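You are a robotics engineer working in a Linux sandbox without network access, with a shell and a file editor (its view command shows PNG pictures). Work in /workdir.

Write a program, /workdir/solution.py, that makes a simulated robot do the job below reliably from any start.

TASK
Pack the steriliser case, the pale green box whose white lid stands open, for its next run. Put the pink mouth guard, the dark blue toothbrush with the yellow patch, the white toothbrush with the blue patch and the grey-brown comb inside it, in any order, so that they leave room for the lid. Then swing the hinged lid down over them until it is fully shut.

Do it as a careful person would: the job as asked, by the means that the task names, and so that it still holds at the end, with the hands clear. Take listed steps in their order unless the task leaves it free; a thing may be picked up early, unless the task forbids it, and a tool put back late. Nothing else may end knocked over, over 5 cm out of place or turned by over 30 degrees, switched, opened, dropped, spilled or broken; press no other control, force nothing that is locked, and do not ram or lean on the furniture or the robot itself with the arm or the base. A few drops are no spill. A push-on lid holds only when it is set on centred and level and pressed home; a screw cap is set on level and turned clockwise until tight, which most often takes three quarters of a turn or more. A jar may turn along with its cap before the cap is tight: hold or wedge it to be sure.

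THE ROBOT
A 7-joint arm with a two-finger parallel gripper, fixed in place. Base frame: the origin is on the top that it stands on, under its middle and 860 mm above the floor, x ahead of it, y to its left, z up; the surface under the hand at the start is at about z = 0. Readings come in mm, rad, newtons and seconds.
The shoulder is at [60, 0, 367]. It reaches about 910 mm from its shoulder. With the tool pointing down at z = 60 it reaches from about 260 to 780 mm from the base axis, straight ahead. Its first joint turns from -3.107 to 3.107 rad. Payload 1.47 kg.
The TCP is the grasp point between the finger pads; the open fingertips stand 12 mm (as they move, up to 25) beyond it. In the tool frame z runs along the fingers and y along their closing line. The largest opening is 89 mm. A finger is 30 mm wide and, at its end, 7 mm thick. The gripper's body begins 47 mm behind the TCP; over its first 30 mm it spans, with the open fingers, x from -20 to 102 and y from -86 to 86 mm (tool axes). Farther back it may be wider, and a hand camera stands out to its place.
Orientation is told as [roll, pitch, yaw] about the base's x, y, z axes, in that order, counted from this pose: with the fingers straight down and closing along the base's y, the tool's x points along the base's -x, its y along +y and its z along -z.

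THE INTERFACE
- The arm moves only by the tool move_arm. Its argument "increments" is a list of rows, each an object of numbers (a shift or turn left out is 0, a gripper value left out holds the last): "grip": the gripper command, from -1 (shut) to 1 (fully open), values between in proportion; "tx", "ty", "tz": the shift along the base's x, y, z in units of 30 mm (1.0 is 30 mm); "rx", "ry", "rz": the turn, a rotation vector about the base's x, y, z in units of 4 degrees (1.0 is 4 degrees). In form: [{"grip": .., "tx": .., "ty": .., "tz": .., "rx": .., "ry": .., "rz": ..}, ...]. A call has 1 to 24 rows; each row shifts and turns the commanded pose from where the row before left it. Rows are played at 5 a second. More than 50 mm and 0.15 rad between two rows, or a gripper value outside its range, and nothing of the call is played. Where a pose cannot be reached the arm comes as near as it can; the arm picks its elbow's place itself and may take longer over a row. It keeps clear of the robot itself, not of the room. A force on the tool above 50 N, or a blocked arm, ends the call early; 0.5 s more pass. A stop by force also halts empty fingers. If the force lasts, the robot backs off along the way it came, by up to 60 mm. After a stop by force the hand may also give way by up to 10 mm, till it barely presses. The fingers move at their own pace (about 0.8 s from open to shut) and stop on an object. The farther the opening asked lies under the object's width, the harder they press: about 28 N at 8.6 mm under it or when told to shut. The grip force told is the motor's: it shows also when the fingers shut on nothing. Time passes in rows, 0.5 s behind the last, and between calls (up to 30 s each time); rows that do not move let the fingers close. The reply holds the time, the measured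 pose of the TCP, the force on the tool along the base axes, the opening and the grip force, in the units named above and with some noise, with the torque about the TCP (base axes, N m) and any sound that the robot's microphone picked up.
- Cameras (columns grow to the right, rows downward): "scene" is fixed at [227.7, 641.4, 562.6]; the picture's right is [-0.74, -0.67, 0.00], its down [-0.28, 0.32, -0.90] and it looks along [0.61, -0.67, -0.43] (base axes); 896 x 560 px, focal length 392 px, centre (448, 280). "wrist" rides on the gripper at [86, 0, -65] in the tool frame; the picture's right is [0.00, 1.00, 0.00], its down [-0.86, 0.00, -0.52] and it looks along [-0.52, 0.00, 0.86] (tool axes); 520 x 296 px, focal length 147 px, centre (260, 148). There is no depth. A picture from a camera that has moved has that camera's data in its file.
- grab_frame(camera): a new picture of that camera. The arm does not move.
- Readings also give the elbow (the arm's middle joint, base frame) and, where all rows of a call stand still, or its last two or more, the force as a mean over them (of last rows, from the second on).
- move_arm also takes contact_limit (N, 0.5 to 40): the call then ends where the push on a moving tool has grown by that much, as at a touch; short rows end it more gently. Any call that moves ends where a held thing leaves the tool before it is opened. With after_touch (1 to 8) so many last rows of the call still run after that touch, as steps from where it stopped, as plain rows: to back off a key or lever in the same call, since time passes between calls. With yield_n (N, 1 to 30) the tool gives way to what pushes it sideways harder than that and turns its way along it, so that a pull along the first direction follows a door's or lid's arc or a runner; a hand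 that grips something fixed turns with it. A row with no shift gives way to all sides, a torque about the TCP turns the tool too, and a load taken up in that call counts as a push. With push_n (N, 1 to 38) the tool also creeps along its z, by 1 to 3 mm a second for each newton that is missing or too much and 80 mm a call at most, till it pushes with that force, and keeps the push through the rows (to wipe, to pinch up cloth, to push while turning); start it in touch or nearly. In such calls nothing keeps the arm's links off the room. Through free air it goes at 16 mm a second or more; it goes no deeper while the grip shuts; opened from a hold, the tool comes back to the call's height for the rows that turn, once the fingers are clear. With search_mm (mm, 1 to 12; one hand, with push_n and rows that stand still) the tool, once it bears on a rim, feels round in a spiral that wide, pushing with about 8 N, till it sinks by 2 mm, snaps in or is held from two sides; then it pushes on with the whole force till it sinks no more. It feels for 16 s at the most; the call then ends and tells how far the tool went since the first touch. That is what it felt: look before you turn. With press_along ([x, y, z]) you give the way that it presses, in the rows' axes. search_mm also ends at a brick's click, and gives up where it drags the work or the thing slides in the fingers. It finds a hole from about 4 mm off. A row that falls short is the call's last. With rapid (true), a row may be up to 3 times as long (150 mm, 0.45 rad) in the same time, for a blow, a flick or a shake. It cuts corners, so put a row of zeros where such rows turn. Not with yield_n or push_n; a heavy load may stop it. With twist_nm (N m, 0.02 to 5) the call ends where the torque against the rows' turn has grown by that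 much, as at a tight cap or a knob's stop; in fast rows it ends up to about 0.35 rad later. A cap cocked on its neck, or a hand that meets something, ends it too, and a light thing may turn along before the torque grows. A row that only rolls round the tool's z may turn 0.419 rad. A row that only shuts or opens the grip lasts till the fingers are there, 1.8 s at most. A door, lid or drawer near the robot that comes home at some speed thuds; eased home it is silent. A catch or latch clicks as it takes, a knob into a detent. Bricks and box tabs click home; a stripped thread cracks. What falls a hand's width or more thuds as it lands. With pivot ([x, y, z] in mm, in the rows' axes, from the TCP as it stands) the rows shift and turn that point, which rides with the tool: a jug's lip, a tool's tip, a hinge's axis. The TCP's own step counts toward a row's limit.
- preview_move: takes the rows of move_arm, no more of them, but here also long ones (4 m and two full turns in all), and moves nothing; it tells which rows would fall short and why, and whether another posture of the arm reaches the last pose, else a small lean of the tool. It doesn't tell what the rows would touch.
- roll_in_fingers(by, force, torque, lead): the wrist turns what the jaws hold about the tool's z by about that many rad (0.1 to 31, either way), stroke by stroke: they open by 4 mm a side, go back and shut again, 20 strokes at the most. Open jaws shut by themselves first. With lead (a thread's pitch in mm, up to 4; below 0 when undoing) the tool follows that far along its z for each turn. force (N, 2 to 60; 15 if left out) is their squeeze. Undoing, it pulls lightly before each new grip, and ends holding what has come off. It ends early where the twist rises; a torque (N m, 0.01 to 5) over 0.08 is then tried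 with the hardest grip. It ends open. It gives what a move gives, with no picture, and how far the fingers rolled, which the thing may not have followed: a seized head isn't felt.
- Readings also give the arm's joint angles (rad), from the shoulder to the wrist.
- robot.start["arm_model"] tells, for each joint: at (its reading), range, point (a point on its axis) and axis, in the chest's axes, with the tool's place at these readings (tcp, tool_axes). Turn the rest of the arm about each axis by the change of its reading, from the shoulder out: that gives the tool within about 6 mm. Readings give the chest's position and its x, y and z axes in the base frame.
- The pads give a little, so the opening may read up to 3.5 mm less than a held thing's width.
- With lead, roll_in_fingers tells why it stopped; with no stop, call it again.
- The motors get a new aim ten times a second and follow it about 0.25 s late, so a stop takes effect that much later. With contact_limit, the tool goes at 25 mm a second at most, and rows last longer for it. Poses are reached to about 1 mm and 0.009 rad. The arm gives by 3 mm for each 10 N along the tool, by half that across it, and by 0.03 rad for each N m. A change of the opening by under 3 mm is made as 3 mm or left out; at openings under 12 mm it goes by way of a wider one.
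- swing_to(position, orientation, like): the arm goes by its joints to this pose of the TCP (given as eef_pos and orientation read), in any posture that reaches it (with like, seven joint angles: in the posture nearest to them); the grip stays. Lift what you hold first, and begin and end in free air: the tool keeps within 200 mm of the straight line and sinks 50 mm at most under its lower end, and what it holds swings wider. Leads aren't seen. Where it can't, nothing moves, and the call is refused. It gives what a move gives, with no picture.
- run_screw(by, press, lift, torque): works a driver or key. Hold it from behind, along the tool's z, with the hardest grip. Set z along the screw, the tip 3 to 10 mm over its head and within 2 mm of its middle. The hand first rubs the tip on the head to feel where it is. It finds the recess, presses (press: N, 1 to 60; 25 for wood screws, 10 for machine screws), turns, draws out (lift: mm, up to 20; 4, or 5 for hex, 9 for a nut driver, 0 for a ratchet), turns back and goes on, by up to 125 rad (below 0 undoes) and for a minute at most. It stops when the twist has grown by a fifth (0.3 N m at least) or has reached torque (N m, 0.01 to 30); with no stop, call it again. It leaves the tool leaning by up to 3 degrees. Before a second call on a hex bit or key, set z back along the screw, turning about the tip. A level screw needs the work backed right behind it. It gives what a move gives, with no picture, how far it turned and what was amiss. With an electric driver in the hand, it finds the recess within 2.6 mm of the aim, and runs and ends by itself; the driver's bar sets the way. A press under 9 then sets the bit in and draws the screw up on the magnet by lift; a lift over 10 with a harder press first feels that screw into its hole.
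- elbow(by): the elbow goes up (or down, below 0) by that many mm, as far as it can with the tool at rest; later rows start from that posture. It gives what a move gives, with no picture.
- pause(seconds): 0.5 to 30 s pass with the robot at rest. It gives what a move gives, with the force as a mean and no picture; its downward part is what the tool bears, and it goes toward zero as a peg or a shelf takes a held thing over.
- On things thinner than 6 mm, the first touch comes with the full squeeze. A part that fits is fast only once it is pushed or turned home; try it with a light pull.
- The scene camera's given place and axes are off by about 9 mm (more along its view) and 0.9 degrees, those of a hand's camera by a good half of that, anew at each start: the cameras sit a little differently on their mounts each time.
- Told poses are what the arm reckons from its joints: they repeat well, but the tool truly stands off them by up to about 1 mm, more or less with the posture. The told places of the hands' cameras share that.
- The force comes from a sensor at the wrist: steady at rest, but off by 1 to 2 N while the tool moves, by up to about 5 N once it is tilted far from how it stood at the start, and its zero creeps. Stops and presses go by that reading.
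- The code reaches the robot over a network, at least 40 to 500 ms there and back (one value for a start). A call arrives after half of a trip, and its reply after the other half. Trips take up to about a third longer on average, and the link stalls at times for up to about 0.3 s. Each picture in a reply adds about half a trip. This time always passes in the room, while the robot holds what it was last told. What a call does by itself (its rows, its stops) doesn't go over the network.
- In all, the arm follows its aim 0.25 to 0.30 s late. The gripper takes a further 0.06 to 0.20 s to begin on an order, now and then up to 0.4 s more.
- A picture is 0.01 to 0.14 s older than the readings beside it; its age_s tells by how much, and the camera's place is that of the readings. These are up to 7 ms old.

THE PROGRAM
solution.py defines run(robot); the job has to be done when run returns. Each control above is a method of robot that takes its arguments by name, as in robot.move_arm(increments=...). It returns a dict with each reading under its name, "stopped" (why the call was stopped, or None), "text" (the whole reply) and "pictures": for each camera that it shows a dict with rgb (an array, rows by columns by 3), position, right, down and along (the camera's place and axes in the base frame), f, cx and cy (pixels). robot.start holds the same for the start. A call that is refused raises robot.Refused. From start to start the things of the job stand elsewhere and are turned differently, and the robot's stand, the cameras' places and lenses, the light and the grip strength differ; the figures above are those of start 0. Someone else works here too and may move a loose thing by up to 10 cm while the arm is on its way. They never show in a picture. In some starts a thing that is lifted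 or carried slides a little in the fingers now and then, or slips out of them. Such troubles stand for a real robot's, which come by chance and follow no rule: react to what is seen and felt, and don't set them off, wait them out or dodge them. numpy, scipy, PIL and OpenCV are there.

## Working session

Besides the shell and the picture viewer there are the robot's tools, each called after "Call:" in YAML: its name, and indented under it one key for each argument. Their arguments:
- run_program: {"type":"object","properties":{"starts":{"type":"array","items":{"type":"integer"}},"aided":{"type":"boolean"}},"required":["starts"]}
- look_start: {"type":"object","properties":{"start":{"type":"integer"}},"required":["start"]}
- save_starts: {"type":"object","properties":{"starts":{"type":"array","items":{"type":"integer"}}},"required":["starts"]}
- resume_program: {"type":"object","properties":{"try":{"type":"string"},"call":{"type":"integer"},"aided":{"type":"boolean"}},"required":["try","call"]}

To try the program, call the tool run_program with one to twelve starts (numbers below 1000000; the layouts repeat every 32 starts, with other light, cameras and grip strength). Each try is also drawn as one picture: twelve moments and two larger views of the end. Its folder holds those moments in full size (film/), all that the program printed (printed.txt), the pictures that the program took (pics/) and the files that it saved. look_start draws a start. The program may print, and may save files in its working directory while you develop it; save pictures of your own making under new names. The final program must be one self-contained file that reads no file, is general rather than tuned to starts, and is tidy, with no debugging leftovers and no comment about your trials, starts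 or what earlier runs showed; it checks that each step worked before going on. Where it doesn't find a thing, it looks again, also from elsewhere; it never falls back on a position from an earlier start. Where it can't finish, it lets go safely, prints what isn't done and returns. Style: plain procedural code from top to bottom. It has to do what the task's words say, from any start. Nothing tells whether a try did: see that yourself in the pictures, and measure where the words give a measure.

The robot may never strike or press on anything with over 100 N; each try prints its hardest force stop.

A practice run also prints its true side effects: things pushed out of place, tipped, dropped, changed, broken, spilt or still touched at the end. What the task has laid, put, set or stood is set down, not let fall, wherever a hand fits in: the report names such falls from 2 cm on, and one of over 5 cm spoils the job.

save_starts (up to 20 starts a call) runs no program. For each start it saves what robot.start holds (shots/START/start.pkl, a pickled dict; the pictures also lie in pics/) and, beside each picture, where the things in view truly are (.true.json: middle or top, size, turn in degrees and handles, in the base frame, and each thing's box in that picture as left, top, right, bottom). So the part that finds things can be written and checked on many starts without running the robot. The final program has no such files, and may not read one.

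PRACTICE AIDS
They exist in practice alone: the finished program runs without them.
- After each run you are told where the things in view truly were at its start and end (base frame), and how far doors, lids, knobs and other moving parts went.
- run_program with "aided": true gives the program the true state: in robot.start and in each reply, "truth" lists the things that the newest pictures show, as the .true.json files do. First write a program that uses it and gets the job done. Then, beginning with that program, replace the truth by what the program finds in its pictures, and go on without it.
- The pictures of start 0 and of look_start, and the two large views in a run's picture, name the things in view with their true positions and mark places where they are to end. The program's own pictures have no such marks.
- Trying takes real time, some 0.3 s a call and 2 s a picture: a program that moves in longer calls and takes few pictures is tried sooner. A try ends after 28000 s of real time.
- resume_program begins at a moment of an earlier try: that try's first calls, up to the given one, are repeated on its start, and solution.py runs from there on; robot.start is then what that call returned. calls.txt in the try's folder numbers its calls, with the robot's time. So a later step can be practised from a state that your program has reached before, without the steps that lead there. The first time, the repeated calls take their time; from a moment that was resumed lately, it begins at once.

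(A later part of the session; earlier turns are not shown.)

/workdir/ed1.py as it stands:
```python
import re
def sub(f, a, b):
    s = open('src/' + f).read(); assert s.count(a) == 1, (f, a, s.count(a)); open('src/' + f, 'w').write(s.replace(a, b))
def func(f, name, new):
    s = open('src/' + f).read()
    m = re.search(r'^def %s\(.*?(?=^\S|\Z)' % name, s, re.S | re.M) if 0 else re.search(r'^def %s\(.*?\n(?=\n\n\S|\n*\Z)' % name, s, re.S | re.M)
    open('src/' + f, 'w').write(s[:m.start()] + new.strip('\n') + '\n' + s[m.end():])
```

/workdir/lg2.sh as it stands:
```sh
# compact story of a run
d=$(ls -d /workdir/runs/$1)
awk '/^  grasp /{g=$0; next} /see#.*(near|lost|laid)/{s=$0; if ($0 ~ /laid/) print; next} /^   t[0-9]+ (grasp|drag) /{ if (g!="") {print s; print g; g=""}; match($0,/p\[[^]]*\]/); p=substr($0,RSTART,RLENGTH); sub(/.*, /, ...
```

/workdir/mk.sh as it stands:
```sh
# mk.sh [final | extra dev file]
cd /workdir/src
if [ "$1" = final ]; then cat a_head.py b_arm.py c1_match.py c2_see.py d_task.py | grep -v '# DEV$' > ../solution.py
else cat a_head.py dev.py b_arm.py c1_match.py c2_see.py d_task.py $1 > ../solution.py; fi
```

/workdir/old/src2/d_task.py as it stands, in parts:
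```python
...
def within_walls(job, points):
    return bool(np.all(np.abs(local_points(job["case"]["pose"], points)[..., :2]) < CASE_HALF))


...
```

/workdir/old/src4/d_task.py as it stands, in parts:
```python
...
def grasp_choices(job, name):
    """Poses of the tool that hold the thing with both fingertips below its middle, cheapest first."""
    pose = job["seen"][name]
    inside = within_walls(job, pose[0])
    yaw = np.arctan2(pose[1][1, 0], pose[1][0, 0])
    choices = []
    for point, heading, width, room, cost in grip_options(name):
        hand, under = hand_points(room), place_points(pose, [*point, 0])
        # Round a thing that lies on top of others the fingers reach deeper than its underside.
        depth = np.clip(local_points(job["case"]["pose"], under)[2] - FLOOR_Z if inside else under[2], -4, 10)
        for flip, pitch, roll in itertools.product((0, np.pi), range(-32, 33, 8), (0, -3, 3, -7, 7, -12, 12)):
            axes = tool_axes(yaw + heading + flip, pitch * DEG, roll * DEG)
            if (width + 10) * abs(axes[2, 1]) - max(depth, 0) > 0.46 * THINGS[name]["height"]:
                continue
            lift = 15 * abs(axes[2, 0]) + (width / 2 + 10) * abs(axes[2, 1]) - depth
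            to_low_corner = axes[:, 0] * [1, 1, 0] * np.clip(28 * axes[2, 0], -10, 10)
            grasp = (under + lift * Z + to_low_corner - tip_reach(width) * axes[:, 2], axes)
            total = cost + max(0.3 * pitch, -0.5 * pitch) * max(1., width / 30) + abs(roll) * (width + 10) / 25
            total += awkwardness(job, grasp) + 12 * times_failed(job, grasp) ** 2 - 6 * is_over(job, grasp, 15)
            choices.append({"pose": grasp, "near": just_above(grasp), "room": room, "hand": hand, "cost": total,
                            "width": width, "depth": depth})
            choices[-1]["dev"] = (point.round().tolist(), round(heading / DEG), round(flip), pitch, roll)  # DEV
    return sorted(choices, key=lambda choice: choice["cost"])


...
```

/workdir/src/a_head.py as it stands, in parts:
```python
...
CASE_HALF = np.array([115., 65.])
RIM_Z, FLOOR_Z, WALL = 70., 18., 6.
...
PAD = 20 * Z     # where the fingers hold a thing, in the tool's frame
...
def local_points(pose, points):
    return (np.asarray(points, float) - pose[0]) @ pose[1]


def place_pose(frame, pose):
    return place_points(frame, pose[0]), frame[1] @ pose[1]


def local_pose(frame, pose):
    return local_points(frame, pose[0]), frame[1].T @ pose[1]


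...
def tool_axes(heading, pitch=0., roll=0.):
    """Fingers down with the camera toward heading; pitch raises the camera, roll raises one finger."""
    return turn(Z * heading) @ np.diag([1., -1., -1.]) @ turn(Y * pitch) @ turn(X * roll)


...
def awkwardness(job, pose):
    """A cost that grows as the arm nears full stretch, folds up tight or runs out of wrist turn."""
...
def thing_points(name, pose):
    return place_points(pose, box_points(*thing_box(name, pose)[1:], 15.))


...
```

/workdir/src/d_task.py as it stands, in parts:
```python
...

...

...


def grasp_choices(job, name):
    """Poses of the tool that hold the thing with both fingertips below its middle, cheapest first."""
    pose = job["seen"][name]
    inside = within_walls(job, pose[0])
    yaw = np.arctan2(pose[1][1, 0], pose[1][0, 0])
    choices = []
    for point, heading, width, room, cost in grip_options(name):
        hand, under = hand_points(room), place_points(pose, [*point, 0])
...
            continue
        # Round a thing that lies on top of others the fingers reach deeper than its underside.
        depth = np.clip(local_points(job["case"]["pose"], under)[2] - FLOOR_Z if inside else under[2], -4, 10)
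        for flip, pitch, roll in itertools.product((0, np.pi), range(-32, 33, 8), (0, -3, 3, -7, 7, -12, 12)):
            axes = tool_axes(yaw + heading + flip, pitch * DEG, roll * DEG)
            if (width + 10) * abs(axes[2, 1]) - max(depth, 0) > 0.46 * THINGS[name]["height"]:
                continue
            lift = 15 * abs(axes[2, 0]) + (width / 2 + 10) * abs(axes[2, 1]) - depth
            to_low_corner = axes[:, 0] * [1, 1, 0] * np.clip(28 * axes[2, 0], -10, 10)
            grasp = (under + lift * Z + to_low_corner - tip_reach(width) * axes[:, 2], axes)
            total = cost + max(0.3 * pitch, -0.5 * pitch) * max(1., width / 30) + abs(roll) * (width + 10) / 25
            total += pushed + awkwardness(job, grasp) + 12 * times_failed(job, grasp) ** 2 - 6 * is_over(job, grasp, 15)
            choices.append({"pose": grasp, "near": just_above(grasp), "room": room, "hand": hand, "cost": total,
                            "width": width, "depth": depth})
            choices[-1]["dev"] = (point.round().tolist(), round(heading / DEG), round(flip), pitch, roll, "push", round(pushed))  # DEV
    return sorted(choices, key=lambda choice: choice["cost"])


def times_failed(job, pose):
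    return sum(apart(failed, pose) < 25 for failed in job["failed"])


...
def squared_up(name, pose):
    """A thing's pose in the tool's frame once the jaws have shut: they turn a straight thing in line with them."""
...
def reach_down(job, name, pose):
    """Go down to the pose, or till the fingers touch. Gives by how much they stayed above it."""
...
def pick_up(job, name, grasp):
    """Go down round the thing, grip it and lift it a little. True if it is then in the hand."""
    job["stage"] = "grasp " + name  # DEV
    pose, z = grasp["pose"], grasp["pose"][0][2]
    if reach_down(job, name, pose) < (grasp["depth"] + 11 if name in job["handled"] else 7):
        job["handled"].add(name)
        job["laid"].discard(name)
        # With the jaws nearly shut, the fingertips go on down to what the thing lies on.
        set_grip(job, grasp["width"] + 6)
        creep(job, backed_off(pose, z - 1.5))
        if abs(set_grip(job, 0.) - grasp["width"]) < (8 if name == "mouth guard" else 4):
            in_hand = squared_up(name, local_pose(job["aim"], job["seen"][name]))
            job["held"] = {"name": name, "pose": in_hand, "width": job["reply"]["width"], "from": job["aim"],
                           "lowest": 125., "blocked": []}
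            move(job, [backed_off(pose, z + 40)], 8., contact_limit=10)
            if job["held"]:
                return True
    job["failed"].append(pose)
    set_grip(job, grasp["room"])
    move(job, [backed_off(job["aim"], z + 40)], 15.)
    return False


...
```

View /workdir/v/m.jpg

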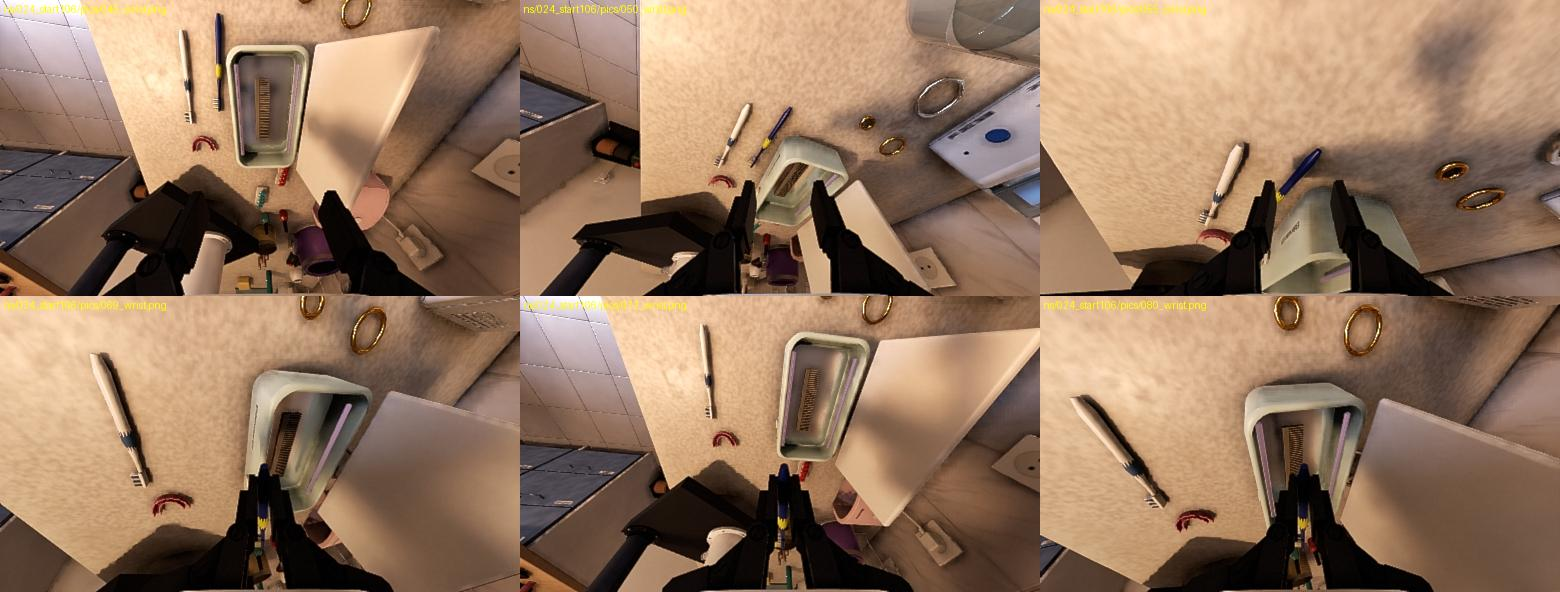

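```bash
cd /workdir && cat > e.py <<'E'
from ed1 import *
D='d_task.py'
sub(D,'''def grasp_choices(job, name):''','''def shove(job, name, tool):
    """How far the thing would push the case aside as the jaws, shutting at this pose, turn it in line with them."""
    def overlap(pose):
        points = local_points(job["case"]["pose"], thing_points(name, pose))
        outside = (np.abs(points[:, :2]) - CASE_HALF).max(axis=1)
        return max(0., outside.max() + WALL if within_walls(job, lying[0]) else -outside.min())

    lying = job["seen"][name]
    return max(0., overlap(place_pose(tool, squared_up(name, local_pose(tool, lying)))) - overlap(lying))


def grasp_choices(job, name):''')
sub(D,'''        # Round a thing that lies on top''','''        pushed = shove(job, name, (under + PAD, tool_axes(yaw + heading)))
        if pushed > 15:
            continue
        # Round a thing that lies on top''')
sub(D,'''            total += awkwardness(job, grasp) + 12''','''            total += pushed + awkwardness(job, grasp) + 12''')
sub(D,'''round(flip), pitch, roll)  # DEV''','''round(flip), pitch, roll, "push", round(pushed))  # DEV''')
E
./py e.py && sh mk.sh; (./py mock.py $(seq 0 15) > /tmp/m1.txt 2>&1 &) ; ./py mock2.py $(seq 16 31) > /tmp/m2.txt 2>&1; sleep 15; grep -c "is packed" /tmp/m1.txt /tmp/m2.txt; grep -h "RETRY\|Not done\|Error" /tmp/m1.txt /tmp/m2.txt; for k in $(seq 0 31); do f=/tmp/mock/log$k.txt; [ $k -gt 15 ] && f=/tmp/mock2/log$k.txt; awk -v k=$k '/^  grasp /{g=$0} /^   t[0-9]+ grasp/{if(g!=""){n=split(g,a," "); if (a[n-2]>4) print k, g; g=""}}' $f; done
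```

```text
/tmp/m1.txt:16
/tmp/m2.txt:16
1   grasp mouth guard ([3.0, -8.0], 60, 3, 24, 0, 'push', 0, 15) 11.2 twist 121
2   grasp blue toothbrush ([12.0, 0.0], 0, 0, 0, -12, 'push', 0, 10) 5.7 twist 0
4   grasp blue toothbrush ([42.0, 0.0], 0, 0, 0, -12, 'push', 0, 10) 13.5 twist 6
5   grasp comb ([0.0, 0.0], 15, 0, 32, 0, 'push', 0, 213) 13.6 twist -58
6   grasp mouth guard ([-21.0, -12.0], 75, 0, 0, -12, 'push', 0, 21) 24.3 twist -87
7   grasp mouth guard ([0.0, -21.0], 90, 3, -8, 0, 'push', 0, 22) 5.1 twist 8
10   grasp blue toothbrush ([57.0, 0.0], 15, 0, 0, 0, 'push', 4, 7) 30.9 twist 16
15   grasp mouth guard ([3.0, -8.0], 60, 3, -8, 0, 'push', 0, 78) 4.4 twist 19
25   grasp mouth guard ([21.0, -12.0], 105, 0, 32, 0, 'push', 0, 24) 13.7 twist 122
26   grasp blue toothbrush ([42.0, 0.0], 0, 0, -16, 0, 'push', 0, 9) 13.0 twist 5
27   grasp mouth guard ([21.0, -12.0], 105, 3, 0, -3, 'push', 0, 11) 6.6 twist -86
30   grasp mouth guard ([-21.0, -12.0], 75, 3, -8, 0, 'push', 0, 17) 9.7 twist 18
31   grasp blue toothbrush ([57.0, 0.0], 15, 0, 0, 0, 'push', 0, 7) 28.8 twist 21
31   grasp mouth guard ([-3.0, -8.0], 120, 0, 16, 0, 'push', 0, 17) 5.9 twist 135
```

```bash
cd /workdir && cat src/x_drop.py && sh mk.sh x_drop.py
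```

```text
_lower, _dropped = lower, set()
def lower(job, release):
    name = job["held"]["name"]
    if name in _dropped: return _lower(job, release)
    _dropped.add(name)
    rng = np.random.default_rng(int(job["reply"]["clock"] * 10))
    here = local_pose(job["case"]["pose"], job["aim"])
    centre = local_points(job["case"]["pose"], place_pose(job["aim"], job["held"]["pose"])[0])
    goal = np.array([rng.uniform(-25, 25), rng.uniform(-92, -72) - (THINGS[name]["half"][1] - 6) * 1.3, centre[2]])
    move(job, [in_case(job, (here[0] + goal - centre, turn(Z * rng.normal() * 0.12) @ here[1]))], 15.)
    if job["held"]:
        print("  DROP", name, goal.round()); job["held"] = None
        set_grip(job, job["reply"]["width"] + 14); set_grip(job, 0.)
    return False
```

Call:
run_program:
  starts: [8,9,106]
  aided: true

```text
start 8: the program ran to its end; ended at 721 s after 368 calls; force stops 1, the hardest at 50 N; side effects: none; picture: runs/025_start8/film.png
truly, at the start (base frame, mm): mouth guard middle [286.0, 383.0, 6.0], turned -154.0 degrees; UV steriliser middle [462.0, 112.0, 35.0], turned 145.0 degrees; toothbrush middle [348.0, 278.0, 6.0], turned -47.0 degrees; toothbrush middle [280.0, 299.0, 6.0], turned -47.0 degrees; comb middle [394.0, 537.0, 3.0], turned 41.0 degrees; UV steriliser lid middle [414.0, 45.0, 145.0], turned to 100.1 degrees (shut 0.0, open 105.0); UV steriliser start button middle [464.0, 193.0, 35.0], slid to -0.0 (shut 0.0, open 3.0); UV steriliser cord middle [476.0, -3.0, 18.0]; red gel nail stand middle [304.0, -21.0, 13.0], turned -135.0 degrees; gold ring middle [537.0, 269.0, 3.0], turned -135.0 degrees; brass hoop middle [594.0, 198.0, 3.0], turned -135.0 degrees; nail lamp start button middle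 [403.0, -219.0, 94.0], slid to -0.0 (shut 0.0, open 3.0)
truly, at the end (base frame, mm): UV steriliser middle [458.0, 107.0, 35.0], turned 145.0 degrees; UV steriliser lid middle [462.0, 113.0, 76.0], turned to -0.0 degrees (shut 0.0, open 105.0); UV steriliser cord middle [473.0, -6.0, 18.0]; brass hoop middle [604.0, 209.0, 3.0], turned -141.0 degrees; gold ring middle [537.0, 269.0, 3.0], turned -135.0 degrees; ultrasonic bath start button middle [712.0, 240.0, 55.0], slid to -0.0 (shut 0.0, open 3.0); UV steriliser plug middle [579.0, -84.0, 22.0], turned -132.0 degrees; silver bangle middle [646.0, 293.0, 4.0], turned -136.0 degrees; red gel nail stand middle [304.0, -21.0, 13.0], turned -135.0 degrees; ultrasonic bath lid middle [799.0, 199.0, 114.0], turned to -0.0 degrees (shut 0.0, open 105.0); water jug middle [608.0, 439.0, 73.0], turned 115.0 degrees; ultrasonic bath middle [796.0, 202.0, 55.0], turned -136.0 degrees; nail lamp start button middle [403.0, -219.0, 94.0], slid to -0.0 (shut 0.0, open 3.0); nail lamp middle [402.0, -218.0, 46.0], turned -135.0 degrees; teal gel nail stand middle [198.0, -57.0, 13.0], turned -135.0 degrees; ultrasonic bath plug middle [894.0, 26.0, 130.0], turned -135.0 degrees
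truly, parts that move: UV steriliser lid turns from 0 (shut) to 105 (open) degrees: 100.1 at the start, 0 to 100.6 on the way, -0 at the end; UV steriliser start button slides from 0 (shut) to 3 (open) mm: -0 at the start, -0 to -0 on the way, -0 at the end; nail lamp start button slides from 0 (shut) to 3 (open) mm: -0 at the start, -0 to -0 on the way, -0 at the end; ultrasonic bath start button slides from 0 (shut) to 3 (open) mm: -0 at the start, -0 to -0 on the way, -0 at the end; ultrasonic bath lid turns from 0 (shut) to 105 (open) degrees: -0 at the start, -0 to -0 on the way, -0 at the end; nail drawer slides from 0 (shut) to 400 (open) mm: 0 at the start, 0 to 0 on the way, 0 at the end
The blue toothbrush slipped out of the fingers.
The white toothbrush slipped out of the fingers.
The mouth guard slipped out of the fingers.
Not done: the blue toothbrush fell into the case instead of being set down.
The case is packed and its lid is shut.

start 9: the program ran to its end; ended at 714 s after 309 calls; force stops 0; side effects: none; picture: runs/025_start9/film.png
truly, at the start (base frame, mm): mouth guard middle [177.0, 355.0, 6.0], turned 71.0 degrees; UV steriliser middle [469.0, 179.0, 35.0], turned 164.0 degrees; toothbrush middle [383.0, 314.0, 6.0], turned -47.0 degrees; toothbrush middle [315.0, 334.0, 6.0], turned -47.0 degrees; comb middle [367.0, 463.0, 3.0], turned 59.0 degrees; UV steriliser lid middle [446.0, 98.0, 145.0], turned to 100.7 degrees (shut 0.0, open 105.0)
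truly, at the end (base frame, mm): UV steriliser middle [469.0, 176.0, 35.0], turned 164.0 degrees; UV steriliser lid middle [471.0, 183.0, 76.0], turned to -0.0 degrees (shut 0.0, open 105.0); UV steriliser start button middle [444.0, 253.0, 35.0], slid to -0.0 (shut 0.0, open 3.0); gold ring middle [574.0, 306.0, 3.0], turned -136.0 degrees; brass hoop middle [623.0, 234.0, 3.0], turned -136.0 degrees; UV steriliser cord middle [499.0, 36.0, 10.0]; ultrasonic bath start button middle [741.0, 270.0, 55.0], slid to -0.0 (shut 0.0, open 3.0); silver bangle middle [679.0, 325.0, 4.0], turned -135.0 degrees; water jug middle [643.0, 474.0, 73.0], turned 115.0 degrees; red gel nail stand middle [339.0, 14.0, 13.0], turned -135.0 degrees; UV steriliser plug middle [608.0, -36.0, 21.0], turned -112.0 degrees; ultrasonic bath lid middle [829.0, 231.0, 114.0], turned to -0.0 degrees (shut 0.0, open 105.0); ultrasonic bath middle [826.0, 235.0, 55.0], turned -135.0 degrees; teal gel nail stand middle [233.0, -21.0, 13.0], turned -135.0 degrees; nail lamp start button middle [438.0, -184.0, 94.0], slid to -0.0 (shut 0.0, open 3.0)
truly, parts that move: UV steriliser lid turns from 0 (shut) to 105 (open) degrees: 100.7 at the start, -0 to 101.2 on the way, -0 at the end; UV steriliser start button slides from 0 (shut) to 3 (open) mm: -0 at the start, -0 to -0 on the way, -0 at the end; ultrasonic bath start button slides from 0 (shut) to 3 (open) mm: -0 at the start, -0 to -0 on the way, -0 at the end; nail lamp start button slides from 0 (shut) to 3 (open) mm: -0 at the start, -0 to -0 on the way, -0 at the end; ultrasonic bath lid turns from 0 (shut) to 105 (open) degrees: -0 at the start, -0 to -0 on the way, -0 at the end
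The case is packed and its lid is shut.

start 106: the program ran to its end; ended at 897 s after 417 calls; force stops 0; side effects: none; picture: runs/025_start106/film.png
truly, at the start (base frame, mm): mouth guard middle [236.0, 219.0, 6.0], turned -36.0 degrees; UV steriliser middle [409.0, 192.0, 35.0], turned -127.0 degrees; toothbrush middle [383.0, 314.0, 6.0], turned -47.0 degrees; toothbrush middle [315.0, 334.0, 6.0], turned -47.0 degrees; comb middle [426.0, 515.0, 3.0], turned 88.0 degrees; UV steriliser lid middle [474.0, 142.0, 145.0], turned to 100.0 degrees (shut 0.0, open 105.0)
truly, at the end (base frame, mm): UV steriliser middle [429.0, 178.0, 35.0], turned -129.0 degrees; UV steriliser lid middle [424.0, 182.0, 76.0], turned to -0.0 degrees (shut 0.0, open 105.0); UV steriliser start button middle [348.0, 185.0, 35.0], slid to -0.0 (shut 0.0, open 3.0); UV steriliser cord middle [492.0, 103.0, 47.0]; UV steriliser plug middle [484.0, 72.0, 20.0], turned -140.0 degrees; red gel nail stand middle [339.0, 14.0, 13.0], turned -135.0 degrees; gold ring middle [573.0, 304.0, 3.0], turned -135.0 degrees; brass hoop middle [629.0, 233.0, 3.0], turned -135.0 degrees; teal gel nail stand middle [233.0, -21.0, 13.0], turned -135.0 degrees; silver bangle middle [679.0, 325.0, 4.0], turned -135.0 degrees; ultrasonic bath start button middle [741.0, 270.0, 55.0], slid to -0.0 (shut 0.0, open 3.0); water jug middle [643.0, 474.0, 73.0], turned 115.0 degrees; nail lamp start button middle [438.0, -184.0, 94.0], slid to -0.0 (shut 0.0, open 3.0)
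truly, parts that move: UV steriliser lid turns from 0 (shut) to 105 (open) degrees: 100 at the start, -0 to 105 on the way, -0 at the end; UV steriliser start button slides from 0 (shut) to 3 (open) mm: -0 at the start, -0 to -0 on the way, -0 at the end; ultrasonic bath start button slides from 0 (shut) to 3 (open) mm: -0 at the start, -0 to -0 on the way, -0 at the end; nail lamp start button slides from 0 (shut) to 3 (open) mm: -0 at the start, -0 to -0 on the way, -0 at the end; ultrasonic bath lid turns from 0 (shut) to 105 (open) degrees: -0 at the start, -0 to -0 on the way, -0 at the end
The case is packed and its lid is shut.
```

```bash
cd /workdir; grep -n "STOP" runs/025_start8/log.txt | cut -c1-260; n=$(grep -n "STOP.*\(force\|50\)" runs/025_start8/log.txt | head -1 | cut -d: -f1); sed -n "$((n-12)),$((n+6))p" runs/025_start8/log.txt | cut -c1-160; sh lg2.sh 025_start106 | grep -v "^  see\|^    z" | cut -c1-90 | head -50
```

```text
155:   t279 grasp blue toothbrush p[568, 199, 36] e4.2 w0.0 F[0.1, 0.6, 5.2] q[0.5, 0.8, -0.1, 1.8, 0.1, 0.6, 1.1]  STOP stopped in row 1: the force on the tool passed its limit at 50 N (the readings are from after the stop); the commanded pose is now the meas
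186:   t334 lower blue toothbrush p[461, 90, 77] e8.7 w0.0 F[0.0, 0.1, 0.6] q[-0.0, 0.5, 0.3, 2.2, -0.5, 0.7, -1.9]  STOP stopped in row 18: the held thing left the tool; the commanded pose is now the measured one
210:   t370 carry white toothbrush p[289, 304, 129] e0.3 w0.0 F[-0.1, 0.0, 0.2] q[0.2, 0.2, 0.7, 2.6, -0.2, 0.5, 0.3] ['heard: thud'] STOP stopped in row 3: the held thing left the tool; the commanded pose is now the measured one
300:   t523 carry mouth guard p[279, 385, 125] e0.6 w46.9 F[-0.5, 0.5, 0.0] q[0.5, 0.3, 0.5, 2.3, -0.3, 0.5, -0.1]  STOP stopped in row 3: the held thing left the tool; the commanded pose is now the measured one
   t260 near blue toothbrush p[566, 197, 57] e0.8 w27.9 F[-0.3, 0.0, 0.2] q[0.6, 0.7, -0.2, 1.9, -0.0, 0.5, 1.2]  
  see#20 near: blue toothbrush 0.33 [557, 202, 6] [-42, 0, 0] err [1, -4, 0] t90
  grasp blue toothbrush ([12.0, 0.0], 0, 0, 0, -3, 'push', 0, 9) -0.1 twist -63
   t264 near blue toothbrush p[568, 196, 56] e0.5 w27.9 F[0.3, 0.4, 0.1] q[0.5, 0.7, -0.1, 1.9, 0.1, 0.6, 1.1]  
  see#21 near: blue toothbrush 0.30 [556, 204, 6] [-42, 0, 0] err [-1, -3, 0] t90
  grasp blue toothbrush ([12.0, 0.0], 0, 0, 0, -3, 'push', 0, 10) -0.8 twist -63
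   t267 grasp blue toothbrush p[566, 198, 48] e0.6 w27.9 F[0.4, -0.1, 0.3] q[0.5, 0.7, -0.1, 1.9, 0.1, 0.6, 1.1]  
   t273 grasp blue toothbrush p[566, 198, 32] e1.3 w27.9 F[-0.4, 0.3, 1.7] q[0.5, 0.8, -0.1, 1.9, 0.1, 0.6, 1.1]  TOUCH
   t274 grasp blue toothbrush p[566, 198, 32] e5.7 w27.9 F[-0.3, 0.2, 1.1] q[0.5, 0.8, -0.1, 1.9, 0.1, 0.6, 1.1]  TOUCH
   t275 grasp blue toothbrush p[566, 198, 32] e0.1 w18.0 F[-0.3, 0.2, 1.0] q[0.5, 0.8, -0.1, 1.9, 0.1, 0.6, 1.1]  
   t276 grasp blue toothbrush p[567, 198, 32] e8.2 w18.0 F[0.1, 0.0, 0.6] q[0.5, 0.8, -0.1, 1.9, 0.1, 0.6, 1.1]  TOUCH
   t278 grasp blue toothbrush p[566, 198, 32] e8.2 w18.0 F[-0.4, 0.0, 0.8] q[0.5, 0.8, -0.1, 1.9, 0.1, 0.6, 1.1]  TOUCH
   t279 grasp blue toothbrush p[568, 199, 36] e4.2 w0.0 F[0.1, 0.6, 5.2] q[0.5, 0.8, -0.1, 1.8, 0.1, 0.6, 1.1]  STOP stopped in row 1: the force on the tool pas
   t281 grasp blue toothbrush p[568, 198, 36] e3.9 w27.9 F[-0.2, -0.2, 0.0] q[0.5, 0.8, -0.1, 1.9, 0.1, 0.6, 1.1]  
   t282 grasp blue toothbrush p[568, 198, 66] e0.4 w27.9 F[-0.3, 0.3, 0.0] q[0.5, 0.7, -0.1, 1.9, 0.1, 0.6, 1.1]  
  RETRY blue toothbrush
   t285 lost blue toothbrush p[556, 204, 191] e1.1 w27.9 F[0.0, -0.2, 0.5] q[0.3, 0.4, 0.1, 1.9, -0.0, 0.8, 0.0]  
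   t287 lost blue toothbrush p[556, 204, 190] e0.4 w88.4 F[0.0, 0.1, 0.3] q[0.3, 0.4, 0.1, 1.9, -0.0, 0.8, 0.0]  
  see#22 lost: blue toothbrush 0.44 [561, 201, 6] [-42, 0, 0] err [5, -5, 0] t90
  grasp comb ([0,0],0,0,0,0,'push',0,115) -5.3
  DROP comb [  0. -93. 103.]
  RETRY comb
  no grasp comb 0
  no grasp comb 0
  no grasp comb 0
  RETRY comb
  no grasp comb 0
  no grasp comb 0
  RETRY comb
  no grasp comb 0
  RETRY comb
  no grasp comb 0
  no grasp comb 0
  no grasp comb 0
  RETRY comb
  no grasp comb 0
  grasp comb ('rake',[-22,27,0],0.3,-70,36,-6,2) 86.2
  grasp comb ([-20,0],0,0,0,-3,'push',0,6) 13
  height 0.6
  grasp blue tb ([57,0],0,0,8,-3,'push',0,14) 16
  DROP blue tb [ 15. -75. 106.]
  RETRY blue tb
  grasp blue tb ('rake',[-27,22,0],0,-90,36,-6,9) 50.3
  grasp blue tb ([12,0],0,0,8,-12,'push',0,11) 7.5
  height 3
  grasp white tb ([12,0],0,0,0,0,'push',0,54) -5.7
  DROP white tb [ 22. -74. 103.]
  RETRY white tb
  no grasp white tb 0
  no grasp white tb 0
  RETRY white tb
  no grasp white tb 0
  grasp white tb ('rake',[-17,30,0],0.6,-70,36,2,8) 41.3
  grasp white tb ([12,0],0,0,0,-12,'push',0,10) 6
  height 5.4
  grasp guard ([3,-8],60,0,0,0,'push',0,24) -5.6
  DROP guard [ -16. -107.  103.]
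  RETRY guard
  grasp guard ([-3,-8],120,3,0,0,'push',0,40) -4.7
  height 15.4
  lid top 80.81850986131263
```

```bash
cd /workdir && cat > e.py <<'E'
from ed1 import *
D='d_task.py'
sub(D,'''    if reach_down(job, name, pose) < (grasp["depth"] + 11 if name in job["handled"] else 7):
''','''    allowed = grasp["depth"] + 5 + 6 * bool(times_failed(job, pose)) if name in job["handled"] else 7
    if reach_down(job, name, pose) < allowed:
''')
E
./py e.py && sh mk.sh && ./py mock.py 10 | cut -c1-100 && sh mk.sh final && awk 'length>120{print FNR": "length}' solution.py; python3 -c "import solution" && md5sum solution.py
```

```text
The case is packed and its lid is shut.
10 sim 268 cpu 20 calls 108 looks 20
  grasp mouth guard ([3.0, -8.0], 60, 0, 8, 0, 'push', 0, 13) -0.8 twist -26
fdcb314dba0c9ba2948202241f7a3210  solution.py
```

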